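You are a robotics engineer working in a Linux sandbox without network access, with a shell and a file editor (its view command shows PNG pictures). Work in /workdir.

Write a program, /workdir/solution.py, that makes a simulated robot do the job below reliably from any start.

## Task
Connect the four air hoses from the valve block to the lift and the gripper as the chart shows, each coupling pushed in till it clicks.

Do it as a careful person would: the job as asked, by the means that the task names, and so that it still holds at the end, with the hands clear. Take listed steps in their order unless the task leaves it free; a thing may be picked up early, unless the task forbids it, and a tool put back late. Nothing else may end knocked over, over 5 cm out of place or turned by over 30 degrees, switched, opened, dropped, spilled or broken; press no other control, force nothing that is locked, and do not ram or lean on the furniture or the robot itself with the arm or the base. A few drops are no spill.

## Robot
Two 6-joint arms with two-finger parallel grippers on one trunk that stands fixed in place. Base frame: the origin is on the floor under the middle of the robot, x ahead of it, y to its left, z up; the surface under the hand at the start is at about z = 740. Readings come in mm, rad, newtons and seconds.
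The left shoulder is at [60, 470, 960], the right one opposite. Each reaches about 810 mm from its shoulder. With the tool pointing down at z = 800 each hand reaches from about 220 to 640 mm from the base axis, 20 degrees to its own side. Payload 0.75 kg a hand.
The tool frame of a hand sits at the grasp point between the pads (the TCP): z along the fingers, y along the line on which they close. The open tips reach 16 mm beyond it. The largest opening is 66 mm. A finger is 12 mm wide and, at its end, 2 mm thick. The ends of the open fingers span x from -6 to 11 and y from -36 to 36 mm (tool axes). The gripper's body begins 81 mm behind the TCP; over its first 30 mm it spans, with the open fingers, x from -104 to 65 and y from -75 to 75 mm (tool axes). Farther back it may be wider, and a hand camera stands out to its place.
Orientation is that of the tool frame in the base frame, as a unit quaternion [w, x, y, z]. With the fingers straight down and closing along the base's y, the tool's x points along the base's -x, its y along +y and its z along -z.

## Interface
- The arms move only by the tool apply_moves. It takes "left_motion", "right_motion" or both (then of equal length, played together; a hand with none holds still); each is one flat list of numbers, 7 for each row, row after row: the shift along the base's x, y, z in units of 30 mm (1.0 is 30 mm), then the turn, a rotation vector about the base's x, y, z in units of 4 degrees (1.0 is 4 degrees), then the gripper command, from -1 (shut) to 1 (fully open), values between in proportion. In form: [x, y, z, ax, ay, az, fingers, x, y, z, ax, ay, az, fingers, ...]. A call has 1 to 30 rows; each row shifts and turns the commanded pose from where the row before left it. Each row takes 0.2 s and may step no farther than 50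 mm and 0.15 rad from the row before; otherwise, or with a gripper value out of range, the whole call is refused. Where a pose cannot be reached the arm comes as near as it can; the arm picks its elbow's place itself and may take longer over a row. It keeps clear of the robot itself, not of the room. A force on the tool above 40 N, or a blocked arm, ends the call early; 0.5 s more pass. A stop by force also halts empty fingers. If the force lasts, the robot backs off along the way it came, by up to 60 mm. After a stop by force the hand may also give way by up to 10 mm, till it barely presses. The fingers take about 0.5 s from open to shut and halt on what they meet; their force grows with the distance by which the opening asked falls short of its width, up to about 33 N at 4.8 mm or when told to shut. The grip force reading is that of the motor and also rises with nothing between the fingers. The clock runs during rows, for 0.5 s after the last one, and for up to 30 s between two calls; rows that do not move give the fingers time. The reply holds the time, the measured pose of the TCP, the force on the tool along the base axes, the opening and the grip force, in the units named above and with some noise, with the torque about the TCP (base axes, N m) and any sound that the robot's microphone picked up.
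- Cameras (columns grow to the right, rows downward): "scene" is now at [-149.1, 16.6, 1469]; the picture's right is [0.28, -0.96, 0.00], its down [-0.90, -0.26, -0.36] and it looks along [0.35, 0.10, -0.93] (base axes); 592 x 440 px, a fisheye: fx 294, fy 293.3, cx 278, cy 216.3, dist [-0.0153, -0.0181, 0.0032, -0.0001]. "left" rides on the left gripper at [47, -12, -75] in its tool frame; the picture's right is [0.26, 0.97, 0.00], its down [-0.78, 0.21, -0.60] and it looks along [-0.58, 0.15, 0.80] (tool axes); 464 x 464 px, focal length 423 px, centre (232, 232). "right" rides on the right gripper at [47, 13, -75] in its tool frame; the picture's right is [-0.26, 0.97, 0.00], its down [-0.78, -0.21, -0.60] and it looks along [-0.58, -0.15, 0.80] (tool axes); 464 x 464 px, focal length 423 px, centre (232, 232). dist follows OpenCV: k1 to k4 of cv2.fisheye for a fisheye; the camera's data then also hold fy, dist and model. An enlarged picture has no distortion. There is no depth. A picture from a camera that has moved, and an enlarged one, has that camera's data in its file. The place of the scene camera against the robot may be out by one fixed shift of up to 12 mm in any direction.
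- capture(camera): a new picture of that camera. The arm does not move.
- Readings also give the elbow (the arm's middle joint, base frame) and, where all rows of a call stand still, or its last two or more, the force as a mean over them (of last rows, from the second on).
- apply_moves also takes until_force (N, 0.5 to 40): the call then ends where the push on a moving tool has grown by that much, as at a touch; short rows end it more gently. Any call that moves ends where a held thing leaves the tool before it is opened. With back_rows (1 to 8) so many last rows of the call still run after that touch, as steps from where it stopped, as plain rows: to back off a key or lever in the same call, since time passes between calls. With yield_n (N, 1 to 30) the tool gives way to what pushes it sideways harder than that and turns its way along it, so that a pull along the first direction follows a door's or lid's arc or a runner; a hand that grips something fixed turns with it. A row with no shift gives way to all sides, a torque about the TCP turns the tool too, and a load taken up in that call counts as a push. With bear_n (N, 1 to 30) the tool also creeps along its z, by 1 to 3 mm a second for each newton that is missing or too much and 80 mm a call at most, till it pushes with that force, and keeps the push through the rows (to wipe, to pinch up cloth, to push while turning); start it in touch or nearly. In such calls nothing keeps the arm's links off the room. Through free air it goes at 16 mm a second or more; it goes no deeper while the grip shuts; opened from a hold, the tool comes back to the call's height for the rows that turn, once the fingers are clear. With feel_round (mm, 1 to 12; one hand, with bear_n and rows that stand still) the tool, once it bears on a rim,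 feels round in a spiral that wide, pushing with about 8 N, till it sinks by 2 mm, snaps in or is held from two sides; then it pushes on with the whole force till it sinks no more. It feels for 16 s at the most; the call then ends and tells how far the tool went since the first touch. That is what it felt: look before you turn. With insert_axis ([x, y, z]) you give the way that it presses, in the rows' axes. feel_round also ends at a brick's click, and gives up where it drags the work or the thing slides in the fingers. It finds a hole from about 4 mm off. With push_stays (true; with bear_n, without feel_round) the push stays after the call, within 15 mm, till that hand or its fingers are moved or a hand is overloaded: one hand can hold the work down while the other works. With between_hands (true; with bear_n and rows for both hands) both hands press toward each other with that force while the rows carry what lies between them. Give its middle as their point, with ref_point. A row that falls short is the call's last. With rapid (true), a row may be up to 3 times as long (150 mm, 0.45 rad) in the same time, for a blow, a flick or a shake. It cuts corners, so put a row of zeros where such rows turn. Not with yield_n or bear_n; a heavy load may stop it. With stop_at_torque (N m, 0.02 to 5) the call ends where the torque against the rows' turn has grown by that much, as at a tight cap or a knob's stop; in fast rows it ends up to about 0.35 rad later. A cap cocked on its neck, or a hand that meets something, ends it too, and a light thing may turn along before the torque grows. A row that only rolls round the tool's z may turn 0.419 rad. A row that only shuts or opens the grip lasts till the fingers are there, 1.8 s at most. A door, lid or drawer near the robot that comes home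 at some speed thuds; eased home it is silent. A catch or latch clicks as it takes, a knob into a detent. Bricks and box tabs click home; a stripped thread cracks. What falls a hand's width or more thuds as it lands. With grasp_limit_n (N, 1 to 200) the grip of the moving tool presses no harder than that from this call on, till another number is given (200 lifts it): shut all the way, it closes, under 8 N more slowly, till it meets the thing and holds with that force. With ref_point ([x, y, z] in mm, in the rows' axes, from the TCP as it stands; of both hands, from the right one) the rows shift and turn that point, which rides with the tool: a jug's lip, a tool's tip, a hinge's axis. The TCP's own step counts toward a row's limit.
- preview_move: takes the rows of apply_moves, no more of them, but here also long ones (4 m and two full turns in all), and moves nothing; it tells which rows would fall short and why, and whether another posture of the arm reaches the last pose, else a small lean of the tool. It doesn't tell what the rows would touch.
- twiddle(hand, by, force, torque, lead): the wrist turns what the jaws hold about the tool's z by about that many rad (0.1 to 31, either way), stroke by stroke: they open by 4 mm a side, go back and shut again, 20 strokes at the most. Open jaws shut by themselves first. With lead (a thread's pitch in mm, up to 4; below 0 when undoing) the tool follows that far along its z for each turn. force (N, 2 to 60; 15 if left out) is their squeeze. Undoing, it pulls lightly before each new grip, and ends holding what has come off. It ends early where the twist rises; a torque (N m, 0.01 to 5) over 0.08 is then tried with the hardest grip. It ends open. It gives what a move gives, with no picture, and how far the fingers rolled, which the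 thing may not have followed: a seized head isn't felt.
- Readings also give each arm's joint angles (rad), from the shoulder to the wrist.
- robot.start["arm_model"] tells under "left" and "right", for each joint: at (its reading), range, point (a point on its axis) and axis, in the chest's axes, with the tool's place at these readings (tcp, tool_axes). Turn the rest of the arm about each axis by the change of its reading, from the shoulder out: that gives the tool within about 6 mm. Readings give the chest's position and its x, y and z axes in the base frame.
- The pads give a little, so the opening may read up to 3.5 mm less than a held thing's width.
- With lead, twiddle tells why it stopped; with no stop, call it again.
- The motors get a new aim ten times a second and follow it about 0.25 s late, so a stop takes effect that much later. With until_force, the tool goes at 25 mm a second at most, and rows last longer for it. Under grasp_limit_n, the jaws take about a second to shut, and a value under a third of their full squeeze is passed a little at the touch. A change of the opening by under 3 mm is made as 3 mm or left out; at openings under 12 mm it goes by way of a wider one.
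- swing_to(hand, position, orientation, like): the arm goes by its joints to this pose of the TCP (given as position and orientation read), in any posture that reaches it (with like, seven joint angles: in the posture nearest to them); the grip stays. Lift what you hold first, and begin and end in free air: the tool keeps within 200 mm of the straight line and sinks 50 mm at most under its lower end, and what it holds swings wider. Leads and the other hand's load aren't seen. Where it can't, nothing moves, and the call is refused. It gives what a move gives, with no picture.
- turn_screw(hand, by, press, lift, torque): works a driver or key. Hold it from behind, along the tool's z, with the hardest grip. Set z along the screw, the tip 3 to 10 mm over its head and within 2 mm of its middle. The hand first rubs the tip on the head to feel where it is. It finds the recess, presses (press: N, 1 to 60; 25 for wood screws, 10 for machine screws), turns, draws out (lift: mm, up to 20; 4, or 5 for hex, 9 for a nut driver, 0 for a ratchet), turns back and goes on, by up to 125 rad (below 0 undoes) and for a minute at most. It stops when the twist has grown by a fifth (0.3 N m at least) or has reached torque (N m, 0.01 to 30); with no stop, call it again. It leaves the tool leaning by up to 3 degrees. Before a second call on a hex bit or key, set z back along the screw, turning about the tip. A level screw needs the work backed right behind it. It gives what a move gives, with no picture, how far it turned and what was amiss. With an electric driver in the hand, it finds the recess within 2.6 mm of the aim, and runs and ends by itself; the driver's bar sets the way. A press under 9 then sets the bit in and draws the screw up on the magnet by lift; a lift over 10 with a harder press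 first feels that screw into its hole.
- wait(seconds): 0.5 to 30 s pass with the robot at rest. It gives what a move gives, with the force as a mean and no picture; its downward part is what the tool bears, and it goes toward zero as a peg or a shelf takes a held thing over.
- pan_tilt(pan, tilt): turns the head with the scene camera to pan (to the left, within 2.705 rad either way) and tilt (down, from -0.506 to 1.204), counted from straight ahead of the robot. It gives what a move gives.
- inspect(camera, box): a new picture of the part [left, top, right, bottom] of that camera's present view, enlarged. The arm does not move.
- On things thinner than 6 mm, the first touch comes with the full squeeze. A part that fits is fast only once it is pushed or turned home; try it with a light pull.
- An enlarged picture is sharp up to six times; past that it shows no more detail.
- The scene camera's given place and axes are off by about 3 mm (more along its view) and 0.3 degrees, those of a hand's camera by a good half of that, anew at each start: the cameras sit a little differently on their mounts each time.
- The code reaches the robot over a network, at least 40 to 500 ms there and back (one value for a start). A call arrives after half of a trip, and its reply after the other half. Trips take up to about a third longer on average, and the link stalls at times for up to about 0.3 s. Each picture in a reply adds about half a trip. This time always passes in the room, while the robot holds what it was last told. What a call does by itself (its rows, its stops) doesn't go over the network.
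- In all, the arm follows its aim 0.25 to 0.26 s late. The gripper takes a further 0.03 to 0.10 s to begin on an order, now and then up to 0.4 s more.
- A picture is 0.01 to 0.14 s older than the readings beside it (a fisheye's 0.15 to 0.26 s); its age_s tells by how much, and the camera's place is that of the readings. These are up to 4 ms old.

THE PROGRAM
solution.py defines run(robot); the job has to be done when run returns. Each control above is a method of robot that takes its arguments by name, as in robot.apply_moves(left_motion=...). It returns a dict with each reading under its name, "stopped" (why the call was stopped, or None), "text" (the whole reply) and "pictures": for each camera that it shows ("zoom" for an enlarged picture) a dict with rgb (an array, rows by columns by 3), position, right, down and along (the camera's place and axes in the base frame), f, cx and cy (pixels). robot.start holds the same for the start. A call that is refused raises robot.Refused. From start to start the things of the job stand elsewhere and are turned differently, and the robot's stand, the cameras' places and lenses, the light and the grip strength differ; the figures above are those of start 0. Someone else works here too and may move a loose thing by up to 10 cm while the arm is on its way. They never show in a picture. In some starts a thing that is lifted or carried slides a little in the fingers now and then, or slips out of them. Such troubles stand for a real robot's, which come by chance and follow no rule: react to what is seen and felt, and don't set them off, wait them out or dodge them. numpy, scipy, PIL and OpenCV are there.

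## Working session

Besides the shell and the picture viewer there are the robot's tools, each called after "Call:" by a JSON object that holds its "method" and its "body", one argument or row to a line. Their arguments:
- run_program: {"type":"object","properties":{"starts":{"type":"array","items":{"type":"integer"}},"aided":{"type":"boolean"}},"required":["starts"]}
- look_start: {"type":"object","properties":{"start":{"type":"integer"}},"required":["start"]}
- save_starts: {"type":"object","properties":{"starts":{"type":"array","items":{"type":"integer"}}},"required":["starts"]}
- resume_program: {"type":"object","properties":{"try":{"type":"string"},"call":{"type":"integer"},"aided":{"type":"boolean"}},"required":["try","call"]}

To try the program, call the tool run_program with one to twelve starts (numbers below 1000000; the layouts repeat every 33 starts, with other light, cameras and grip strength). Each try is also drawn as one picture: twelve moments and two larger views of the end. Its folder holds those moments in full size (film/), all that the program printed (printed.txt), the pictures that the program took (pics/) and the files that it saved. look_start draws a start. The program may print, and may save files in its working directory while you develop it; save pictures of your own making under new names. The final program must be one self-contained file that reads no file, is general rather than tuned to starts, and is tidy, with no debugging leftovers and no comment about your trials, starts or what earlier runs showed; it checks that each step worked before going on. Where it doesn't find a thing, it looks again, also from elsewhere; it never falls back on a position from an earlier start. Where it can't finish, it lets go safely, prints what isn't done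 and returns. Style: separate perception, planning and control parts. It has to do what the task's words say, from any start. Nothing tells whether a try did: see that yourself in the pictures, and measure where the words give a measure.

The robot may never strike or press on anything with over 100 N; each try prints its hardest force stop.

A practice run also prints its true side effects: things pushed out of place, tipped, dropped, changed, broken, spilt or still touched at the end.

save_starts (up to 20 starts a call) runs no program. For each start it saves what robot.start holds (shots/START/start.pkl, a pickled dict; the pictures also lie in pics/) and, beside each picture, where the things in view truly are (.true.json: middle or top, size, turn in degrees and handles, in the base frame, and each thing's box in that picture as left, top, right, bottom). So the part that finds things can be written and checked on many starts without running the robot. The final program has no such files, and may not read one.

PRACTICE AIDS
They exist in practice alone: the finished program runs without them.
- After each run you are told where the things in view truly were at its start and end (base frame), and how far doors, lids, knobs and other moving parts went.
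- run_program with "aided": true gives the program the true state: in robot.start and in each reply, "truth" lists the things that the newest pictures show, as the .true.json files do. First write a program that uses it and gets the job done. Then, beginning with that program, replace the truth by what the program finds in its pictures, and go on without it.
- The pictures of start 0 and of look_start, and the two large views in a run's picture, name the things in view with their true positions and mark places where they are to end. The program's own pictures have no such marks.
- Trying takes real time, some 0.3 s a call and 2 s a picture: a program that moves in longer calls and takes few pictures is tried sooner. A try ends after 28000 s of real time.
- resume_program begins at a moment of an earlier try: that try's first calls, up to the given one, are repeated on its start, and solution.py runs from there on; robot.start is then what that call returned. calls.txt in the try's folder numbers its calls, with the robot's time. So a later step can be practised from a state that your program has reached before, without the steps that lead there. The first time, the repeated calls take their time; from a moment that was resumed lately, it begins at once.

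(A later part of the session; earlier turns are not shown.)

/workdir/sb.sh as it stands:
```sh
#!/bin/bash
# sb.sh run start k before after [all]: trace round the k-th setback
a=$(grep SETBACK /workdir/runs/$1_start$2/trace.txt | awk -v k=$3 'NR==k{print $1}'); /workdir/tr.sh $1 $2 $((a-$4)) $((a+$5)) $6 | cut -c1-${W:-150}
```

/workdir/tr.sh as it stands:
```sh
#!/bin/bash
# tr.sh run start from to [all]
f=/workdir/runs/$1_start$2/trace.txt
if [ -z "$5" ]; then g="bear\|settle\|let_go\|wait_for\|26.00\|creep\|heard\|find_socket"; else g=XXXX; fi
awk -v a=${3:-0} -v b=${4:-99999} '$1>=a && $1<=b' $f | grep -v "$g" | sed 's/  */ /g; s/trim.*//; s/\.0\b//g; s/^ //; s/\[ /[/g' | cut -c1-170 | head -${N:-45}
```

```bash
cd /workdir && N=60 ./tr.sh 025 32 74 92 all; grep -n "out of reach" runs/025_start32/trace.txt; N=70 ./tr.sh 025 32 107 400 | cut -c1-130
```

```text
74 169.5 p32 check_hold left -> C[1.6 -0.2 11.8][0.83 0. 0.56] tilt33.8 along4.7 tip[24. -0.2 26.8]
75 169.5 p33 find_socket V32 [384. -209.9 796.8] -> ([384. -210.5 797. ] ) [-0.1 -0.6 0.2]
80 181.9 p33 settle 5 miss[0.8 0.8 -0.5] 
81 183.6 p33 creep left 3 -> None miss[0.3 -0.5 1.2]
81 183.6 p33 feel_begin
82 185 p33 bear 4 d[0.6 -0.5 -2.7] rot[0.1 0. 0. ] F[-1. 6. 5.] gap12.1 clk0 T[389, -208, 818] 0
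83 186.5 p33 bear 8 d[0.6 -0.2 -3.8] rot[-0.1 -0.1 0.2] F[2. -6. 6.] gap12 clk0 T[389, -208, 817] 1
84 188 p33 bear 11 d[-0.6 1.1 -7.7] rot[0.4 0.2 0.2] F[0. -0. 10.] gap11.1 clk0 T[388, -207, 814] 4
84 188 p33 feel_for_bore True
85 189.6 p33 bear 11 d[-0.1 0.8 -8.1] rot[0.2 -0.2 0. ] F[-1. -1. 13.] gap11.1 clk0 T[388, -207, 813] 4
86 191.1 p33 bear 14 d[-0.2 1. -8.1] rot[0.2 -0.1 0.3] F[-0. -0. 14.] gap11.1 clk0 T[388, -207, 813] 4
87 192.6 p33 bear 17 d[-0.2 1. -8.1] rot[0.2 -0.1 0.1] F[1. -1. 16.] gap11 clk0 T[388, -207, 813] 4
88 194.1 p33 bear 20 d[-0.2 1.1 -8.2] rot[0.2 -0.1 0.1] F[3. -11. 17.] gap11 clk0 T[388, -207, 813] 5
89 195.8 p33 bear 4 d[-0.3 0.9 -8.3] rot[-0.1 -0.5 -0.5] F[1. -4. 7.] gap11 clk0 T[388, -207, 813] 5
90 195.8 p34 check_hold left -> C[1. -0.2 11.8][0.78 -0. 0.62] tilt38.4 along5.4 tip[22.2 -0.3 28.5]
91 198 p34 bear 18 d[-0.6 1.2 -7.9] rot[-0.3 0.5 -1.1] F[3. -2. 16.] gap11 clk0 T[388, -206, 813] 5
92 199.1 p34 ! left hand out of reach, approached as far as the arm can: row 2 (row 2: joint 2 at its end (1 is at the shoulder); short by 4 mm and 0.017 rad)
92 199.1 p34 SETBACK a pose was out of reach
92 199.1 p34 recover 
37:  92  199.1 p34    ! left hand out of reach, approached as far as the arm can: row 2 (row 2: joint 2 at its end (1 is at the shoulder); short by 4.0 mm and 0.017 rad)
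38:  92  199.1 p34 SETBACK a pose was out of reach
107 229.2 p34 take_other_end right
125 284.6 p45 look_for left [330. -70. 955.5] 200 -> ((V43 V44) (C[329.7 -69.4 958. ][-0.04 -0.03 -1. ])) 
125 284.6 p45 take G(l in[0. -1. 0.03] t35 f1 o32 c7.4) C[329.7 -69.4 958. ][-0.04 -0.03 -1. ] (V43 V44)
131 298.8 p46 grip left 0 -> 11.10 miss[0.6 -1.3 0.4]
133 300.5 p47 check_hold left -> C[2.9 -0.2 12.7][0.83 -0.01 0.56] tilt34.2 along3.2 tip[25.2 -0.4 27.9]
134 300.5 p48 check_hold right -> C[2.9 0.4 13.1][0.83 -0. 0.56] tilt33.9 along3 tip[25.3 0.3 28.2]
134 300.5 p48 plug left (gripper 0) -1.30
138 313.1 p49 check_hold left -> C[2.9 -0.2 12.7][0.82 -0.01 0.57] tilt34.9 along3.2 tip[25.1 -0.4 28.1]
141 316.3 p51 check_hold left -> C[2.9 -0.2 12.7][0.82 -0.01 0.57] tilt34.9 along3.2 tip[25.1 -0.4 28.2]
147 327.9 p52 feel_begin
150 332.3 p52 feel_for_bore True
156 339.7 p53 check_hold left -> C[2.9 -0.2 12.6][0.79 0. 0.62] tilt38.2 along3.4 tip[24.1 -0.1 29.3]
168 356.6 p54 check_hold left -> C[1.6 -0.2 12.4][0.74 -0.01 0.67] tilt42 along4.5 tip[21.7 -0.5 30.5]
168 356.6 p54 push_home left [383.6 -210.3 797.2] -1.30 -> False 
168 356.6 p54 withdraw left [383.6 -210.3 797.2] -1.30
171 362.6 p54 stir left C[1.6 -0.2 12.4][0.74 -0.01 0.67] 
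174 369.8 p55 check_hold left -> C[1.6 -0.2 12.7][0.7 -0.01 0.71] tilt45.6 along4.4 tip[20.5 -0.5 32. ]
174 369.8 p55 SETBACK the coupling has shifted in the fingers
174 369.8 p55 recover 
179 377.7 p56 check_hold left -> C[1.6 -0.2 12.7][0.7 -0. 0.72] tilt45.9 along4.4 tip[20.4 -0.2 32. ]
180 377.7 p57 check_hold right -> C[3. 0.4 13. ][0.83 -0. 0.56] tilt34.1 along2.9 tip[25.3 0.4 28.2]
180 377.7 p57 take_other_end right
191 409.4 p62 look_for left [330. -70. 955.5] 200 -> ((V60 V61) (C[332.2 -69. 967.7][-0.4 0.03 -0.91])) 
191 409.4 p62 take G(l in[0.39 -0.9 -0.2 ] t35 f1 o32 c7.5) C[332.2 -69. 967.7][-0.4 0.03 -0.91] (V60 V61)
197 422.1 p63 grip left 0 -> 12.50 miss[0.8 -0.6 0.4]
199 423.8 p64 check_hold left -> C[3.8 -0.2 12.2][0.82 0.01 0.57] tilt34.4 along2.7 tip[26. 0. 27.5]
200 423.8 p65 check_hold right -> C[2.9 0.4 13.2][0.83 -0. 0.55] tilt33.7 along2.8 tip[25.4 0.3 28.2]
200 423.8 p65 plug left (gripper 0) -1.21
208 445.6 p66 check_hold left -> C[3.7 -0.2 12.3][0.82 -0. 0.57] tilt34.6 along2.7 tip[26. -0.2 27.6]
215 459.5 p67 feel_begin
219 465.4 p67 feel_for_bore False
219 465.4 p67 withdraw left [383.5 -210.1 797.1] -1.21
223 471.4 p68 check_hold left -> C[3.8 -0.2 12.2][0.82 -0. 0.57] tilt34.7 along2.7 tip[26. -0.2 27.6]
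230 485.3 p69 feel_begin
234 491.2 p69 feel_for_bore False
234 491.2 p69 withdraw left [383.5 -210.1 797.1] -1.21
238 497.2 p70 check_hold left -> C[3.8 -0.2 12.2][0.82 -0. 0.57] tilt34.7 along2.7 tip[26. -0.3 27.6]
245 511.1 p71 feel_begin
248 515.5 p71 feel_for_bore True
254 522.9 p72 check_hold left -> C[3.7 -0.2 12.1][0.79 0. 0.61] tilt37.8 along3 tip[25.1 -0.2 28.7]
263 535.3 p73 protrusion V72 red [383.6 -210.3 797.1] -> -0.40 
263 535.3 p73 push_home left [383.6 -210.3 797.1] -1.21 -> True 
268 550.2 p74 check_hold right -> C[3.1 0.4 13. ][0.83 -0. 0.56] tilt34.2 along2.9 tip[25.4 0.4 28.2]
268 550.2 p74 plug right (valve 3) 0.84
272 562.1 p75 check_hold right -> C[3.1 0.4 13.2][0.83 0. 0.55] tilt33.7 along2.7 tip[25.6 0.4 28.1]
279 576 p76 feel_begin
281 578.9 p76 feel_for_bore True
288 587.8 p77 protrusion V76 red [528.3 -216.9 797.8] -> -0.75 
288 587.8 p77 push_home right [528.3 -216.9 797.8] 0.84 -> True 
291 598.4 p77 connect blue
291 598.4 p77 pick_up 
299 609.1 p83 look_for left [365.9 125.9 747.5] 240 -> ((V81 V82) (C[365.4 125.4 745.8][-0.91 -0.42 0.05] C[386.9 78.7 746.8][-0.9
299 609.1 p83 take G(l in[-0.04 -0.02 -1. ] t35 f1 o32 c104.9) C[365.4 125.4 745.8][-0.91 -0.42 0.05] (V81 V82)
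307 628.4 p84 grip left 0 -> 12.50 miss[-0.2 0.4 2.1]
308 632.9 p84 take_other_end left
322 676.8 p92 look_for right [330. 70. 955.5] 200 -> ((V90 V91) (C[335.1 71.1 963.7][-0.04 0.01 -1. ])) 
322 676.8 p92 take G(r in[0.71 0.71 -0.02] t35 f1 o32 c104) C[335.1 71.1 963.7][-0.04 0.01 -1. ] (V90 V91)
329 690.1 p93 grip right 0 -> 11.00 miss[0.3 0.1 0.7]
331 691.8 p94 check_hold left -> C[2.5 -0.2 14.2][0.84 -0. 0.54] tilt33 along2.7 tip[25.1 -0.2 28.9]
332 691.8 p95 check_hold right -> C[3.8 0.3 14.8][0.84 0.01 0.55] tilt33.4 along1.2 tip[26.4 0.5 29.6]
332 691.8 p95 plug right (gripper 1) 1.26
338 710.6 p96 check_hold right -> C[4.1 0.3 14.9][0.85 0. 0.53] tilt32.1 along1 tip[26.9 0.3 29.2]
345 724.5 p97 feel_begin
347 727.5 p97 feel_for_bore True
353 734.9 p98 protrusion V97 blue [382.5 -266.1 797.7] -> -0.84 
353 734.9 p98 push_home right [382.5 -266.1 797.7] 1.26 -> True 
357 744.9 p99 check_hold left -> C[2.6 -0.2 14.1][0.84 -0. 0.54] tilt32.5 along2.6 tip[25.3 -0.3 28.7]
357 744.9 p99 lay_down left 
357 744.9 p99 SETBACK no free place to lay the hose down
357 744.9 p99 END cpu 25 wall 1222 plugged 3
```

```bash
cd /workdir && grep -n "connect\|SETBACK" runs/025_start104/trace.txt | cut -c1-110; W=230 N=14 ./sb.sh 025 104 4 50 30
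```

```text
3:  33   69.2 p16 connect  red
87: 132  272.2 p43 SETBACK let go for practice
150: 202  395.9 p61 SETBACK stopped in row 18 (right hand): the force on the tool passed its limit at 42 N (th
154: 207  407.3 p61 connect  blue
215: 285  573.9 p86 SETBACK let go for practice
261: 346  693.9 p101 connect  yellow
278: 403  817.5 p130 SETBACK no coupling lies within reach
296: 463  947.6 p159 SETBACK no coupling lies within reach
314: 523 1077.9 p188 SETBACK no coupling lies within reach
332: 583 1208.4 p217 SETBACK no coupling lies within reach
350: 643 1338.7 p246 SETBACK no coupling lies within reach
353: 648 1347.4 p246 connect  green
436: 749 1552.0 p273 SETBACK let go for practice
447: 770 1598.4 p280 SETBACK the fingers didn't close on the coupling's body
354 704 p107 look_for left [357.2 313.6 747.7] 240 -> ((V105 V106) (C[357.4 314.1 743.5][-0.96 0.28 -0.01] C[371.3 363.9 744.2][-0.96 0.29 -0.03])) 
358 712.1 p109 look_for left [371.3 363.8 747.7] 240 -> ((V107 V108) (C[371.7 364.1 743.7][-0.96 0.28 -0.01] C[357.5 314.2 743.7][-0.96 0.28 -0. ])) 
366 729.3 p113 look_for left [544. 303.8 740.7] 240 -> ((V109 V110 V111 V112) ()) 
368 733.1 p114 look_for left [240. 500. 740.7] 240 -> ((V113) ()) 
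372 742.1 p116 look_for left [240. 300. 740.7] 240 -> ((V114 V115) (C[358.1 314. 742. ][-0.96 0.27 0.01])) 
374 746.9 p117 look_for left [240. 100. 740.7] 240 -> ((V116) ()) 
377 757.6 p118 look_for right [240. -100. 740.7] 240 -> ((V117) ()) 
379 761.1 p119 look_for right [240. -300. 740.7] 240 -> ((V118) ()) 
381 765 p120 look_for right [240. -500. 740.7] 240 -> ((V119) ()) 
384 774.8 p121 look_for left [450. 500. 740.7] 240 -> ((V120) ()) 
390 785.8 p124 look_for left [450. 300. 740.7] 240 -> ((V121 V122 V123) (C[371.5 363.9 744.3][-0.96 0.27 -0.01] C[357.5 314.1 743.4][-0.96 0.27 -0.01])) 
396 799.3 p127 look_for left [450. 100. 740.7] 240 -> ((V124 V125 V126) ()) 
399 809.9 p128 look_for right [450. -100. 740.7] 240 -> ((V127) ()) 
401 813.6 p129 look_for right [450. -300. 740.7] 240 -> ((V128) ()) 
```

```bash
cd /workdir && cat src/b_parts.py src/d_hoses.py
```

```text
# ======================================================================================
# The parts of the job
# ======================================================================================

BENCH_Z = 740.0                     # nominal; refined by the calibration
BLOCK_HEIGHT = 40.3                 # bench to the labels on a block's top
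SOCKET_HEIGHT = 16.0
RING_RADIUS = 3.85                  # the bright ring round a socket's bore
HEX_RADIUS, HEX_HALF = 7.0, 14.0    # a coupling's coloured body
NIPPLE_RADIUS, NIPPLE_LENGTH = 3.0, 13.0
FERRULE_RADIUS, FERRULE_LENGTH = 4.5, 8.0
HEX_VERTICES = np.array([[end, HEX_RADIUS * math.cos(k * np.pi / 3), HEX_RADIUS * math.sin(k * np.pi / 3)]
                         for end in (HEX_HALF, -HEX_HALF) for k in range(6)])
HOSE_LENGTH, HOSE_BEND = 363.0, 30.0
HUES = {"red": 2.0, "yellow": 49.0, "green": 131.0, "blue": 222.0}
HUE_WIDTHS = {"red": 8.0, "yellow": 12.0, "green": 20.0, "blue": 14.0}
PURITIES = {"red": 0.24, "yellow": 0.27, "green": 0.16, "blue": 0.22}     # least saturation

# A block's frame lies in the middle of its row of port labels, x toward the sockets.
BLOCK_SHAPES = {
    "valve": dict(ports=(75, 25, -25, -75), label=(10, 13), socket_x=24.1, name_x=-12.1, name_half=60,
                  boxes=[(-12, 66, -104, 104, 0), (-19, 75, -125, 125, -33), (44, 66, -92, 92, 20)]),
    "lift": dict(ports=(28, -28), label=(9, 22), socket_x=25.0, name_x=-13.3, name_half=30,
                 boxes=[(-13, 41, -84, 54, 0), (-22, 51, -100, 71, -33)]),
    "gripper": dict(ports=(28, -28), label=(9, 22), socket_x=25.0, name_x=-13.3, name_half=40,
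                    boxes=[(-13, 41, -54, 54, 0), (-8, 36, -86, -54, -8), (-22, 51, -100, 71, -33)]),
}

Box = namedtuple("Box", "middle axes half")


def rectangle(middle, up, left):
    """Corners as a reader sees them: top left, top right, bottom right, bottom left."""
    middle, up, left = (np.array(v, float) for v in (middle, up, left))
    return np.array([middle + up + left, middle + up - left, middle - up - left, middle - up + left])


class Block:
    """The valve block, the lift or the gripper, screwed to the bench."""

    def __init__(self, kind, origin, yaw):
        self.kind, self.shape = kind, BLOCK_SHAPES[kind]
        self.origin, self.yaw = np.array(origin, float), yaw

    def to_world(self, points):
        return np.asarray(points, float) @ turn_z(self.yaw).T + self.origin

    def labels(self):
        """Corners of the port labels and, last, of the name plate on the front."""
        s = self.shape
        tops = [rectangle([0, y, 0], [s["label"][0], 0, 0], [0, s["label"][1], 0]) for y in s["ports"]]
        return self.to_world(tops + [rectangle([s["name_x"], 0, -18.3], [0, 0, 9.1], [0, s["name_half"], 0])])

    def sockets(self):
        return self.to_world([[self.shape["socket_x"], y, SOCKET_HEIGHT] for y in self.shape["ports"]])

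    def boxes(self):
        axes = turn_z(self.yaw)
        parts = [Box(self.to_world([(x0 + x1) / 2, (y0 + y1) / 2, top - 50]), axes, [(x1 - x0) / 2, (y1 - y0) / 2, 50])
                 for x0, x1, y0, y1, top in self.shape["boxes"]]
        return parts + [Box(socket - 10 * UP, axes, [8, 8, 10]) for socket in self.sockets()]


class Chart:
    """The leaning card. Each row has a valve port's number, a coloured bar and where the hose goes."""

    ROWS = (193, 139, 85, 31)
    NUMBER, BAR, GOAL = (-177, -123), (-123, 41), (41, 197)

    def __init__(self, foot, yaw):
        self.foot, self.axes = np.array(foot, float), turn_z(yaw) @ turn_y(29.5 * DEG)

    def point(self, right, up):
        return self.foot + self.axes @ [0, -right, up]

    def bar_ends(self):
        return np.array([[self.point(right, row - 7) for right in self.BAR] for row in self.ROWS])

    def fields(self, column):
        """Corners of the writing in one column, row by row."""
        half = (column[1] - column[0]) / 2 - 4
        return [rectangle(self.point(np.mean(column), row), 16.5 * self.axes[:, 2], half * self.axes[:, 1])
                for row in self.ROWS]

    def box(self):
        return Box(self.point(0, 150) + 40 * self.axes[:, 0], self.axes, [52, 222, 162])


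class Coupling:
    """Middle of the hex body, direction of the nipple, and direction of one hex corner."""

    def __init__(self, middle, axis, corner=None):
        self.middle, self.axis = np.array(middle, float), unit(axis)
        if corner is None:
            corner = np.cross(self.axis, UP if abs(self.axis[2]) < 0.99 else [1, 0, 0])
        self.corner = unit(corner - self.axis * (self.axis @ corner))

    @property
    def tip(self):
        return self.middle + self.axis * (HEX_HALF + NIPPLE_LENGTH)

    @property
    def tail(self):
        return self.middle - self.axis * (HEX_HALF + FERRULE_LENGTH)

    def along(self, distances):
        return self.middle + np.asarray(distances, float)[..., None] * self.axis

    def moved(self, position, axes):
        return Coupling(position + axes @ self.middle, axes @ self.axis, axes @ self.corner)

    def seen_from(self, position, axes):
        return self.moved(-axes.T @ position, axes.T)

    def nudged(self, change):
        axes = turn(change[3:])
        return Coupling(self.middle + change[:3], axes @ self.axis, axes @ self.corner)

    def frame(self):
        return np.array([self.axis, self.corner, np.cross(self.axis, self.corner)])

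    def to_world(self, points):
        return self.middle + np.asarray(points, float) @ self.frame

    def circle(self, distance, radius, count):
        angles = np.arange(count) * 2 * np.pi / count
        return self.to_world(np.c_[np.full(count, distance), radius * np.cos(angles), radius * np.sin(angles)])

    def dangling_mate(self):
        """About where the hose's other coupling hangs when only this one is held."""
        sine, cosine = np.sqrt(np.clip([1 - self.axis[2], 1 + self.axis[2]], 0, 2) / 2)
        drop = HOSE_LENGTH - 2 * HOSE_BEND * (1 - cosine) + HEX_HALF + FERRULE_LENGTH
        return Coupling(self.tail - 1.2 * HOSE_BEND * sine * unit(level(self.axis)) - drop * UP, -UP)


# ======================================================================================
# Perception: colours and couplings
# ======================================================================================

def chroma(view):
    """White-balanced colour of each pixel as a complex number (its angle is the hue), and brightness."""
    if "chroma" not in view.cache:
        rgb = cv2.GaussianBlur(view.rgb.astype(np.float32), (0, 0), 0.6)
        top = rgb.max(axis=2)
        grey = rgb[(np.ptp(rgb, axis=2) < 0.27 * top) & (top > 70) & (top < 250)]
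        if len(grey) > 2000:
            cast = np.median(grey / grey.mean(axis=1, keepdims=True), axis=0)
            rgb = rgb / cast.astype(np.float32)
        red, green, blue = np.moveaxis(rgb, 2, 0)
        view.cache["chroma"] = red - (green + blue) / 2 + 0.866j * (green - blue), rgb.max(axis=2)
    return view.cache["chroma"]


def strength(view, colour):
    """How much of a hose's colour each pixel has."""
    if colour not in view.cache:
        turned = chroma(view)[0] * np.exp(-1j * HUES[colour] * DEG)
        width = HUE_WIDTHS[colour] * DEG
        view.cache[colour] = np.float32(np.abs(turned) * np.clip(3 - 2 * np.abs(np.angle(turned)) / width, 0, 1))
    return view.cache[colour]


def colour_mask(view, colour):
    if ("mask", colour) not in view.cache:
        amount = strength(view, colour)
        peak = cv2.dilate(amount, np.ones((5, 5), np.uint8))
        view.cache["mask", colour] = np.uint8((amount > PURITIES[colour] * chroma(view)[1] + 4) & (amount > 0.45 * peak))
    return view.cache["mask", colour]


def outline(view, coupling, spacing=1.5):
    """Points, in the coupling's own frame, at which its colour ends in the picture; and the outward normals."""
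    pixels = view.project(coupling.to_world(HEX_VERTICES))
    ring = cv2.convexHull(np.float32(pixels), returnPoints=False).ravel()
    points, normals = [], []
    for i, j in zip(ring, np.roll(ring, -1)):
        side = pixels[j] - pixels[i]
        apart = spacing / 2 if i // 6 == j // 6 else spacing
        count = min(int(norm(side) / max(apart * view.scale(coupling.middle), 2)), 30)
        normal = unit([side[1], -side[0]])
        for t in (np.arange(count) + 0.5) / max(count, 1):
            points.append(HEX_VERTICES[i] * (1 - t) + HEX_VERTICES[j] * t)
            normals.append(normal * np.sign(normal @ (pixels[i] - pixels.mean(axis=0))))
    points, normals = np.reshape(points, (-1, 3)), np.reshape(normals, (-1, 2))
    eye = coupling.frame @ (view.position - coupling.middle)
    if abs(eye[0]) < HEX_HALF:
        return points, normals
    # An end face shows. The metal on it hides part of its far edge; there the colour ends at the metal's foot.
    end, radius = (HEX_HALF, NIPPLE_RADIUS) if eye[0] > 0 else (-HEX_HALF, FERRULE_RADIUS)
    toward = unit(eye * [0, 1, 1])
    sideways = np.cross([1, 0, 0], toward)
    shown = (np.abs(points[:, 0] - end) > 0.01) | (np.abs(points @ sideways) > radius + 0.3)
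    angles = np.linspace(-0.9, 0.9, np.sum(~shown))[:, None]
    foot = [end, 0, 0] + radius * (np.cos(angles) * toward + np.sin(angles) * sideways)
    outward = unit(view.project(coupling.along(end)) - pixels.mean(axis=0))
    return np.vstack([points[shown], foot]), np.vstack([normals[shown], np.tile(outward, (len(foot), 1))])


def find_outline(view, colour, coupling, reach):
    """Where the colour ends near each outline point: (points, normals, pixels) of those found."""
    points, normals = outline(view, coupling)
    pixels = view.project(coupling.to_world(points))
    span = max(reach * view.scale(coupling.middle), 1.5) + 2.5
    steps = np.arange(-span, span, 0.5)
    across = pixels[:, None] + steps[:, None] * normals[:, None]
    profile = sample(strength(view, colour), across)
    purity = np.minimum(profile / (sample(chroma(view)[1], across) + 10), 0.4)
    merit = (purity[:, :-8] - 1.5 * purity[:, 8:]) * (1 - 0.4 * np.abs(steps[4:-4]) / span)
    rows, best = np.arange(len(pixels)), merit.argmax(axis=1)
    drop = np.maximum(-np.gradient(profile, axis=1), 0) * (np.abs(np.arange(len(steps)) - best[:, None] - 4) <= 6)
    weight = np.maximum(drop - 0.3 * drop.max(axis=1, keepdims=True), 0) + 1e-9
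    edges = pixels + (weight @ steps / weight.sum(axis=1))[:, None] * normals
    good = (merit[rows, best] > 0.1) & view.inside(edges, 3)
    return points[good], normals[good], edges[good]


def fit_coupling(views, colour, coupling, prior=None, reaches=(4, 2.5, 1.5, 0.8)):
    """Fits the hex body to its outline in the views; `prior` gives further residuals of a pose."""
    prior = prior or near_to(coupling, 10.0, 0.5)
    for reach in reaches:
        found = [(view, *find_outline(view, colour, coupling, reach)) for view in views]

        def misses(candidate):
            return np.concatenate([np.sum((view.project(candidate.to_world(points)) - edges) * normals, axis=1)
                                   for view, points, normals, edges in found])

        soft = np.concatenate([np.full(len(edges), max(0.25 * reach * view.scale(coupling.middle), 0.5))
                               for view, _, _, edges in found])
        for _ in range(5):
            weights = 0.8 / np.sqrt(1 + (misses(coupling) / soft) ** 2)
            trials = [coupling] + [coupling.nudged(step) for step in np.eye(6) * 1e-3]
            r = np.array([np.r_[misses(trial) * weights, prior(trial)] for trial in trials])
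            slope = (r[1:] - r[0]) / 1e-3
            damping = np.diag([0.01] * 3 + [10.0] * 3)
            coupling = coupling.nudged(-np.linalg.solve(slope @ slope.T + damping, slope @ r[0]))
    return coupling


def near_to(expected, shift, tilt):
    """A prior for `fit_coupling`: within about `shift` mm and `tilt` rad of this pose."""
    return lambda c: np.r_[(c.middle - expected.middle) / shift, (c.axis - expected.axis) / tilt]


def support(view, colour, coupling, reach=0.8):
    """The share of the coupling's outline that the picture bears out."""
    return len(find_outline(view, colour, coupling, reach)[0]) / max(len(outline(view, coupling)[0]), 1)


def agreement(view, colour, coupling):
    """Like `support`, but each outline point counts only as far as it is right to a pixel."""
    points, normals, edges = find_outline(view, colour, coupling, 0.3)
    misses = np.sum((view.project(coupling.to_world(points)) - edges) * normals, axis=1)
    return np.sum(1 / (1 + misses ** 2)) / max(len(outline(view, coupling)[0]), 1)


def coverage(view, colour, points):
    pixels = view.project(points)
    return sample(np.float32(colour_mask(view, colour)), pixels) * view.inside(pixels)


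def thick_patches(view, colour, scale):
    """Middles of the patches of a colour that are about as big as a coupling, the likeliest first."""
    mask = cv2.morphologyEx(colour_mask(view, colour), cv2.MORPH_CLOSE, np.ones((3, 3), np.uint8))
    depth = cv2.distanceTransform(mask, cv2.DIST_L2, 5) / scale
    count, labels, stats, middles = cv2.connectedComponentsWithStats(np.uint8(depth > 3.6))
    areas = stats[:, cv2.CC_STAT_AREA] / scale ** 2
    fitting = [i for i in range(1, count) if 6 < areas[i] < 520 and depth[labels == i].max() < 11]
    return [middles[i] for i in sorted(fitting, key=lambda i: abs(np.log(areas[i] / 150)))]


def thin_strands(view, colour, scale):
    """Pixels of each long, thin patch of a colour, the longest first."""
    mask = colour_mask(view, colour)
    depth = cv2.distanceTransform(mask, cv2.DIST_L2, 5) / scale
    count, labels, stats, _ = cv2.connectedComponentsWithStats(mask)
    fitting = [i for i in range(1, count) if stats[i, 2:4].max() > 25 * scale and np.mean(depth[labels == i]) < 2.2]
    return sorted((np.argwhere(labels == i)[:, ::-1] for i in fitting), key=len, reverse=True)


def best_axis(views, colour, middle):
    """The direction in which a hex body, with a hose behind it and none in front, best fills the masks."""
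    height = np.linspace(-1, 1, 400)
    angle = np.arange(400) * np.pi * (3 - np.sqrt(5))
    axes = np.c_[np.sqrt(1 - height[:, None] ** 2) * np.c_[np.cos(angle), np.sin(angle)], height]
    probes = np.array([(s, w, 1) for s in (-12, -8, 8, 12) for w in (-4.5, 0, 4.5)]
                      + [(s, w, -1) for s in (-12, -6, 0, 6, 12) for w in (-9, 9)]
                      + [(s, 0, -0.5 * np.sign(s)) for s in (-30, -27, -24, 24, 27, 30)])
    score = 0
    for view in views:
        sideways = unit(np.cross(axes, middle - view.position))
        points = middle + probes[:, :1] * axes[:, None] + probes[:, 1:2] * sideways[:, None]
        score = score + coverage(view, colour, points) @ probes[:, 2]
    return axes[np.argmax(score)]


def hose_behind(views, colour, coupling):
    """Above zero if the hose joins the coupling at its tail, below zero if at the supposed nipple."""
    def joins(sign):
        stubs = np.array([coupling.circle(sign * distance, 2.5, 8) for distance in (23, 24, 25, 27)])
        return np.mean([coverage(view, colour, stubs).max(axis=1) for view in views])
    return joins(-1) - joins(1)


def find_couplings(views, colour, near):
    """Every coupling of this colour that shows in at least two of the views."""
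    patches = [(view, view.rays(pixel)) for view in views for pixel in thick_patches(view, colour, view.scale(near))[:5]]
    found = []
    for (first, a), (second, b) in itertools.combinations(patches, 2):
        if first is second or a @ b > np.cos(8 * DEG):
            continue
        s, t = np.linalg.lstsq(np.c_[a, -b], second.position - first.position, rcond=None)[0]
        ends = np.array([first.position + s * a, second.position + t * b])
        middle = ends.mean(axis=0)
        if norm(ends[0] - ends[1]) > 9 or norm(middle - near) > 170 or any(norm(c.middle - middle) < 11 for c in found):
            continue
        axis = best_axis(views, colour, middle)
        fits = [fit_coupling(views, colour, Coupling(middle, sign * axis).nudged(np.r_[0, 0, 0, axis * roll]))
                for sign in (1, -1) for roll in (0, 30 * DEG)]
        # A loose coupling lies flat or hangs; it doesn't point upward.
        coupling = max(fits, key=lambda c: np.mean([support(view, colour, c, 0.3) for view in views])
                       + 0.5 * hose_behind(views, colour, c) - max(c.axis[2], 0.2))
        is_new = all(norm(c.middle - coupling.middle) > 11 for c in found)
        if is_new and sorted(support(view, colour, coupling, 2.0) for view in views)[-2] > 0.55:
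            found.append(coupling)
    return found


def clearly_seen(views, colour, coupling):
    return sorted(support(view, colour, coupling, 0.5) for view in views)[-2] > 0.88


def search_spots(views, colour, bench, chart):
    """Places where the hands' cameras should look for a hose's couplings, the likeliest first."""
    patches, strands = [], []
    for view in views:
        scale = view.scale(view.on_level(view.size / 2, bench))
        card = np.float32(view.project([chart.point(*at) for at in ((-210, 0), (210, 0), (210, 300), (-210, 300))]))

        def on_bench(pixel):
            x, y, _ = view.on_level(pixel, bench)
            return 150 < x < 720 and abs(y) < 680 and cv2.pointPolygonTest(card, tuple(map(float, pixel)), False) < 0

        patches += [view.on_level(p, bench + HEX_RADIUS) for p in thick_patches(view, colour, scale) if on_bench(p)]
        strands += [view.on_level(s, bench) for s in thin_strands(view, colour, scale) if on_bench(s.mean(axis=0))]
    strands = sorted(strands, key=len, reverse=True)[:3]
    patches.sort(key=lambda patch: not any(norm(strand - patch).min() < 40 for strand in strands))
    ends = [strand[pick(strand[:, 0])] for pick in (np.argmin, np.argmax) for strand in strands]
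    anywhere = [np.array([x, y, bench]) for x in (240, 450) for y in (500, 300, 100, -100, -300, -500)]
    spots = []
    for spot in patches[:4] + ends + anywhere:
        if all(norm(spot - earlier) > 40 for earlier in spots):
            spots.append(spot)
    return spots


def clutter(views, points):
    """A cost for the share of these points at which all views show a hose."""
    return 30 * max(np.min([coverage(view, colour, points) for view in views], axis=0).mean() for colour in HUES)


def fit_held(view, colour, held, tool):
    """The pose, in the tool's frame, of the coupling between the fingers; or None."""
    def fit(tilt, roll, freedom, reaches):
        guess = held.nudged(np.r_[0, 0, 0, roll * held.axis + [0, tilt, 0]] * DEG)
        loosely = near_to(guess, 3.0, freedom)

        def prior(coupling):
            c = coupling.seen_from(*tool)
            return np.r_[loosely(c), c.middle[1] / 1.5, c.axis[1] / 0.01]

        coupling = fit_coupling([view], colour, guess.moved(*tool), prior, reaches)
        return agreement(view, colour, coupling) - 0.005 * abs(tilt), coupling.seen_from(*tool)

    rough = [(tilt, roll, 0.03, (8, 4, 2, 1, 0.5)) for tilt in (0, 12, -12) for roll in (0, 20, -20)]
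    fine = [(tilt, 0, 0.15, (1, 0.5, 0.3, 0.3)) for tilt in (4, -4)]
    for trials in (rough, fine):
        score, held = max((fit(*trial) for trial in trials), key=lambda result: result[0])
    return held if score > 0.25 else None


def protrusion(view, colour, mouth):
    """How far the coupling in a socket stands proud of it; None if none is seen there."""
    def prior(coupling):
        return np.r_[(coupling.along(HEX_HALF) - mouth)[:2] / 0.3, coupling.axis[:2] / 0.02]

    fits = [fit_coupling([view], colour, Coupling(mouth + (HEX_HALF + height) * UP, -UP, direction(roll * DEG)), prior)
            for height in (0, 4, 8) for roll in (0, 30)]
    best = max(fits, key=lambda coupling: agreement(view, colour, coupling))
    return best.middle[2] - mouth[2] - HEX_HALF if support(view, colour, best) > 0.3 else None


def find_socket(view, expected):
    """The middle of a socket's mouth, from the place and size of its bright ring; and how clearly it shows (0 to 1)."""
    image = np.log(view.whiteness() + 8)
    image[[0, -1]] = image[:, [0, -1]] = np.nan
    angles = np.linspace(0, 2 * np.pi, 32, endpoint=False)
    circle = np.c_[np.cos(angles), np.sin(angles), np.zeros(32)]
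    ray = unit(expected - view.position)
    sideways = unit(np.cross(ray, UP))
    frame = np.array([sideways, np.cross(ray, sideways), ray])
    best = expected
    for across, count, along in ((5.0, 51, [0]), (0.4, 9, np.arange(-5, 5.1, 1)), (0.1, 5, np.arange(-1, 1.1, 0.25))):
        spread = np.linspace(-across, across, count)
        middles = best + np.array(list(itertools.product(spread, spread, along))) @ frame
        inner, ring, outer = (sample(image, view.project(middles[:, None] + radius * circle))
                              for radius in (RING_RADIUS - 0.7, RING_RADIUS, RING_RADIUS + 0.7))
        contrasts = np.nan_to_num(np.tanh(2 * (ring - [inner, outer])))
        score = np.mean(contrasts.mean(axis=0) + contrasts.min(axis=0), axis=1)
        best = middles[score.argmax()]
    return best, max(score.max(), 0) / 2


# ======================================================================================
# Perception: the chart
# ======================================================================================

def find_chart(view, bench):
    """The chart and the colours of its rows from the top down, found by its four bars; or None."""
    bars = []
    for colour in HUES:
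        count, labels, stats, _ = cv2.connectedComponentsWithStats(colour_mask(view, colour))
        for i in 1 + np.argsort(-stats[1:, cv2.CC_STAT_AREA])[:6]:
            pixels = np.argwhere(labels == i)[:, ::-1].astype(float)
            if len(pixels) < 150:
                break
            spread, axes = np.linalg.eigh(np.cov(pixels.T))
            width, length = np.sqrt(12 * np.abs(spread))
            if 9 * width < length < 26 * width and len(pixels) > 0.88 * width * length:
                ends = pixels.mean(axis=0) + np.outer([-0.5, 0.5], length * axes[:, 1])
                bars.append((colour, sorted(ends, key=lambda end: -heading_of(view.rays(end)))))
                break
    if len(bars) < len(HUES):
        return None
    bars.sort(key=lambda bar: -view.rays(bar[1])[:, 2].sum())
    seen = np.array([ends for _, ends in bars])

    def misses(x):
        return (view.project(Chart([x[0], x[1], bench], x[2]).bar_ends()) - seen).ravel()

    fit = least_squares(misses, [*view.on_level(seen[-1].mean(axis=0), bench + 20)[:2], 0], loss="soft_l1")
    chart = Chart([*fit.x[:2], bench], fit.x[2])
    if np.median(np.abs(fit.fun)) > 4 * view.scale(chart.foot):
        return None
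    return chart, [colour for colour, _ in bars]


def last_word(view, corners, words):
    """The last of so many words in a field, as a normalised pattern; zeros if there is no writing."""
    size = np.int32(5 * norm(corners[[1, 3]] - corners[0]))
    grey = np.float32(view.flattened(view.project(corners), *size.tolist())).mean(axis=2)
    paper, darkest = np.percentile(grey, [70, 1])
    ink = np.clip((paper - grey) / max(paper - darkest, 25), 0, 1)
    labels, _ = ndimage.label(ink > 0.45)
    letters = [i + 1 for i, (rows, _) in enumerate(ndimage.find_objects(labels))
               if 0.22 * size[1] < rows.stop - rows.start < size[1]]
    rows, columns = (np.unique(index) for index in np.nonzero(np.isin(labels, letters)))
    if len(columns) < 5:
        return np.zeros(64 * 24)
    first = columns[np.diff(columns).argmax() + 1] if words > 1 else columns[0]
    word = cv2.resize(ink[rows[0]:rows[-1] + 1, first:columns[-1] + 1], (64, 24), interpolation=cv2.INTER_AREA)
    word = cv2.GaussianBlur(word, (0, 0), 1.0).ravel()
    return unit(word - word.mean())


def read_chart(view, chart, colours, blocks, block_views):
    """For each colour its two ports, by comparing the chart's writing with the blocks' labels; or None."""
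    wiring = {colour: [] for colour in colours}
    for column, kinds, words in ((Chart.NUMBER, ["valve"], 1), (Chart.GOAL, ["lift", "gripper"], 2)):
        ports = [(kind, i) for kind in kinds for i in range(len(blocks[kind].sockets()))]
        labels = np.array([last_word(block_views[kind], blocks[kind].labels()[i], 1) for kind, i in ports])
        likeness = np.array([last_word(view, field, words) for field in chart.fields(column)]) @ labels.T
        rows, chosen = linear_sum_assignment(-likeness)
        if np.sum((likeness[rows, chosen] > 0.7) & (likeness.argmax(axis=1) == chosen)) < len(rows) - 1:
            return None
        for colour, i in zip(colours, chosen):
            wiring[colour].append(ports[i])
    return wiring
```

```bash
cd /workdir && cat dev/load.py dev/looks.py dev/plan_test.py; cat src/a_geometry.py | sed -n 1,200p
```

```text
import glob,pickle,sys
sys.path.insert(0,'/workdir')
from mont import mont
exec(''.join(open(f).read() for f in sorted(glob.glob('/workdir/src/*.py'))))
np.set_printoptions(precision=2, suppress=True, linewidth=200)
S0=pickle.load(open('/workdir/shots/0/start.pkl','rb'))
kin={h:Kinematics(S0['arm_model'][h],np.array([0,0,960.])) for h in HANDS}
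def load(run,st):
    log=pickle.load(open(f'/workdir/runs/{run:03d}_start{st}/log.pkl','rb')); V=Lazy(f'/workdir/runs/{run:03d}_start{st}')
    for e in log:
        if e['kind']=='pic':
            V.e[len(V.e)]=e
    return V,log
class Lazy:
    def __init__(s,d): s.d=d; s.e={}; s.c={}; s.files=sorted(glob.glob(d+'/pics/*.png'),key=lambda f:int(f.split('/')[-1].split('_')[0]))
    def __len__(s): return len(s.e)
    def __getitem__(s,i):
        if i not in s.c:
            e=s.e[i]; p=dict(e['pic'])
            if 'rgb' not in p: p['rgb']=np.ascontiguousarray(cv2.imread(s.files[i-len(s.e)])[...,::-1])
            v=View(e['c'],p); v.position,v.axes=e['pose']; v.e=e; s.c[i]=v
        return s.c[i]
def bgr(v): return np.ascontiguousarray(v.rgb[...,::-1])
def draw(im,v,c,k=1,col=(255,0,255),o=(0,0)):
    f=lambda X:np.int32(((v.project(X)+.5-o)*k-.5)*16)
    cv2.polylines(im,[cv2.convexHull(f(c.to_world(HEX_VERTICES)))],True,col,1,cv2.LINE_AA,4)
    cv2.polylines(im,[cv2.convexHull(f(np.vstack([c.circle(HEX_HALF,NIPPLE_RADIUS,16),c.circle(HEX_HALF+NIPPLE_LENGTH,NIPPLE_RADIUS,16)])))],True,(255,255,0),1,cv2.LINE_AA,4)
    return im
def crop(v,c,size=300,mm=75,others=()):
    u=v.project(c.middle+3*c.axis); r=mm/2*v.scale(c.middle); o=u-r; k=size/2/r
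    im=cv2.warpAffine(bgr(v),np.array([[k,0,(.5-o[0])*k-.5],[0,k,(.5-o[1])*k-.5]]),(size,size),flags=cv2.INTER_CUBIC); draw(im,v,c,k,o=o)
    for x in others: draw(im,v,x,k,(0,255,0),o)
    return im
def truec(t):
    h=(t['yaw']+90)*DEG; a=-turn_z(h)[:,0]
    return Coupling(np.array(t['centre'])-2.5*a,a)
def quat(q): return Rotation.from_quat(np.roll(q,-1)).as_matrix()
def commands(log):
    cmd={}
    for e in log:
        if e['kind']=='swing_to': cmd[e['kw']['hand']]=(np.array(e['kw']['position']),quat(e['kw']['orientation']))
        if e['kind']=='apply_moves':
            for h in HANDS:
                if h+'_motion' in e['kw']:
                    Q=[]
                    for r in np.reshape(e['kw'][h+'_motion'],(-1,7)):
                        cmd[h]=(cmd[h][0]+30*r[:3],turn(r[3:6]*4*DEG)@cmd[h][1]); Q.append(kin[h].solve(*cmd[h],-9))
                    yield e,h,Q
exec(open('/workdir/dev/load.py').read())
def look_cases(runs):
    for d in sorted(sum((glob.glob(f'/workdir/runs/{r:03d}_start*') for r in runs),[])):
        run,st=map(int,re.findall(r'\d+',d.split('/')[-1])); V,log=load(run,st)
        for l in open(d+'/trace.txt'):
            if m:=re.search(r'look_for +\w+ \[(.*?)\].*-> \(\((V.*?)\)',l):
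                vs=[V[int(x[1:])] for x in m[2].split()]
                if len(vs)>1: yield f'{run}/{st}/{m[2].split()[0][1:]}',vs,np.array(m[1].split(),float)
exec(open('dev/load.py').read())
import time
S=pickle.load(open('/workdir/shots/0/start.pkl','rb'))
class R: start=S
job=Job(R); pl=job.planner
wiring=dict(yellow=[('valve',0),('lift',1)],green=[('valve',1),('lift',0)],blue=[('valve',2),('gripper',1)],red=[('valve',3),('gripper',0)])
def setup(x,y):
    job.calibration.blocks={'valve':Block('valve',[x,y,780.3],0),'lift':Block('lift',[x-146,y+125,780.3],0),'gripper':Block('gripper',[x-147,y-95,780.3],0)}
    job.chart=Chart([x+90,y,740],0); job.plugged=set(); job.wiring=wiring; job.update_room()
if __name__=='__main__':
  for x,y in [(460,10),(410,-150),(410,65),(500,-150),(570,-50),(570,65),(420,-50)]:
    setup(x,y); print(x,y)
    for c in (['blue','green'] if y<0 else ['green','blue'])+(['red','yellow'] if y<0 else ['yellow','red']):
        job.colour=c; t=time.time()
        print('  ',c,end=' ')
        for H in IDEAL_HOLDS:
            plan=pl.pairing({h:[H] for h in HANDS},job.open_sockets())
            print(' | ',*[f"{h[0]}>{p[0][0]}{p[1]} {cost:.1f} {hd/DEG if hd is not None else 0:.0f}" for cost,h,p,hd in plan],end='')
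        print(' %.1fs'%(time.time()-t)); job.plugged|=set(wiring[c]); job.update_room()
import contextlib
import functools
import itertools
import math
import re
from collections import namedtuple

import cv2
import numpy as np
from scipy import ndimage
from scipy.optimize import least_squares, linear_sum_assignment
from scipy.spatial import cKDTree
from scipy.spatial.transform import Rotation

# ======================================================================================
# Geometry (mm and rad)
# ======================================================================================

HANDS = ("left", "right")
OTHER = {"left": "right", "right": "left"}
SIDE = {"left": 1.0, "right": -1.0}
UP = np.array([0.0, 0.0, 1.0])
DEG = np.pi / 180
JOINTS = [0, 1, 3, 4, 5, 6]


def norm(v):
    return np.linalg.norm(v, axis=-1)


def unit(v):
    v = np.asarray(v, float)
    return v / np.maximum(norm(v), 1e-9)[..., None]


def wrap(angle):
    return (angle + np.pi) % (2 * np.pi) - np.pi


def turn(vector):
    return cv2.Rodrigues(np.asarray(vector, float))[0]


def turn_vector(matrix):
    return Rotation.from_matrix(matrix).as_rotvec()


def turn_x(angle):
    c, s = math.cos(angle), math.sin(angle)
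    return np.array([[1.0, 0.0, 0.0], [0.0, c, -s], [0.0, s, c]])


def turn_y(angle):
    c, s = math.cos(angle), math.sin(angle)
    return np.array([[c, 0.0, s], [0.0, 1.0, 0.0], [-s, 0.0, c]])


def turn_z(angle):
    c, s = math.cos(angle), math.sin(angle)
    return np.array([[c, -s, 0.0], [s, c, 0.0], [0.0, 0.0, 1.0]])


def turn_between(a, b):
    """The shortest turn that takes direction a to direction b."""
    axis = np.cross(a, b)
    return turn(unit(axis) * np.arctan2(norm(axis), np.dot(a, b)))


def orthonormal(matrix):
    u, _, vt = np.linalg.svd(matrix)
    return u @ vt


def heading_of(v):
    return np.arctan2(v[1], v[0])


def direction(heading):
    return turn_z(heading)[:, 0]


def level(v):
    return v * np.array([1.0, 1.0, 0.0])


def tool_axes(heading, lean):
    """Fingers down, then leaned so that they point toward the heading."""
    return turn_z(heading) @ turn_y(np.pi - lean)


class Kinematics:
    """Closed-form kinematics of one arm, sized from the robot's own arm model."""

    def __init__(self, model, chest):
        at = np.array(model["at"])[JOINTS]
        points = np.array(model["point"])[JOINTS] + chest
        axes = np.array(model["axis"])[JOINTS]
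        tcp = np.array(model["tcp"]) + chest
        self.low, self.high = np.array(model["range"])[JOINTS].T
        self.shoulder = points[1]
        upper, fore, hand = points[2] - points[1], points[4] - points[2], tcp - points[4]
        self.upper, self.fore, self.hand = norm(upper), norm(fore), norm(hand)
        self.sign = np.sign([axes[0][2], 1, 1, axes[3] @ fore, 1, axes[5] @ hand])
        outward = turn_z(self.sign[0] * at[0])[:, 0]
        self.crank = np.arctan2(upper @ outward, upper[2]) - at[1]

    def chain(self, q):
        """Elbow, wrist, TCP, tool axes and the six joint axes."""
        a = q * self.sign
        base = turn_z(a[0])
        elbow = self.shoulder + base @ turn_y(a[1] + self.crank)[:, 2] * self.upper
        fore = base @ turn_y(a[1] + a[2] - np.pi / 2) @ turn_x(a[3])
        wrist = elbow + fore[:, 0] * self.fore
        tool = fore @ turn_y(a[4]) @ turn_x(a[5]) @ turn_y(np.pi / 2)
        axes = np.array([UP, base[:, 1], base[:, 1], fore[:, 0], fore[:, 1], tool[:, 2]])
        return elbow, wrist, wrist + tool[:, 2] * self.hand, tool, axes * self.sign[:, None]

    def pose(self, q):
        return self.chain(q)[2:4]

    def jacobian(self, q, point=None):
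        elbow, wrist, tcp, _, axes = self.chain(q)
        pivots = np.array([self.shoulder, self.shoulder, elbow, wrist, wrist, wrist])
        return np.vstack([np.cross(axes, (tcp if point is None else point) - pivots).T, axes.T])

    def step(self, q, position, axes, damping=10.0):
        """The small change of the joints that takes the tool from posture q to a pose close by."""
        here, turned = self.pose(q)
        slope = self.jacobian(q) * np.array([1, 1, 1, 150, 150, 150])[:, None]
        miss = np.r_[position - here, 150 * turn_vector(axes @ turned.T)]
        return np.linalg.solve(slope.T @ slope + damping ** 2 * np.eye(6), slope.T @ miss)

    def arm_angles(self, wrist):
        """The first three joints for this place of the wrist, or None if it is out of reach."""
        d = wrist - self.shoulder
        reach = norm(d)
        if not 60 < reach < self.upper + self.fore - 0.5:
            return None
        at_shoulder = np.arccos((self.upper ** 2 + reach ** 2 - self.fore ** 2) / (2 * self.upper * reach))
        at_elbow = np.arccos((self.upper ** 2 + self.fore ** 2 - reach ** 2) / (2 * self.upper * self.fore))
        slope = np.arccos(d[2] / reach) - at_shoulder
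        return np.array([heading_of(d) * self.sign[0], slope - self.crank, np.pi - at_elbow + self.crank])

    def solve(self, position, axes, margin=0.15):
        """The posture for this pose, clear of the joints' limits and of a straight wrist; or None."""
        arm = self.arm_angles(position - axes[:, 2] * self.hand)
        if arm is None:
            return None
        fore = turn_z(arm[0] * self.sign[0]) @ turn_y(arm[1] + arm[2] - np.pi / 2)
        m = fore.T @ axes @ turn_y(-np.pi / 2)
        wrist = [np.arctan2(m[1, 0], -m[2, 0]), np.arccos(np.clip(m[0, 0], -1, 1)), np.arctan2(m[0, 1], m[0, 2])]
        q = np.r_[arm, wrist * self.sign[3:]]
        return q if self.leeway(q) > margin else None

    def leeway(self, q):
        """How far a posture is from a joint limit, a straight elbow and a straight wrist."""
        return min(np.min(q - self.low), np.min(self.high - q), q[2] - self.crank - 0.2, q[4] - 0.1)

    def shifted(self, q, shift, margin=0.03):
        """The posture that continues q with the tool moved by `shift`, or None."""
        position, axes = self.pose(q)
        moved = self.solve(position + shift, axes, margin)
        return moved if moved is not None and np.abs(moved - q).max() < 1.3 else None
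```

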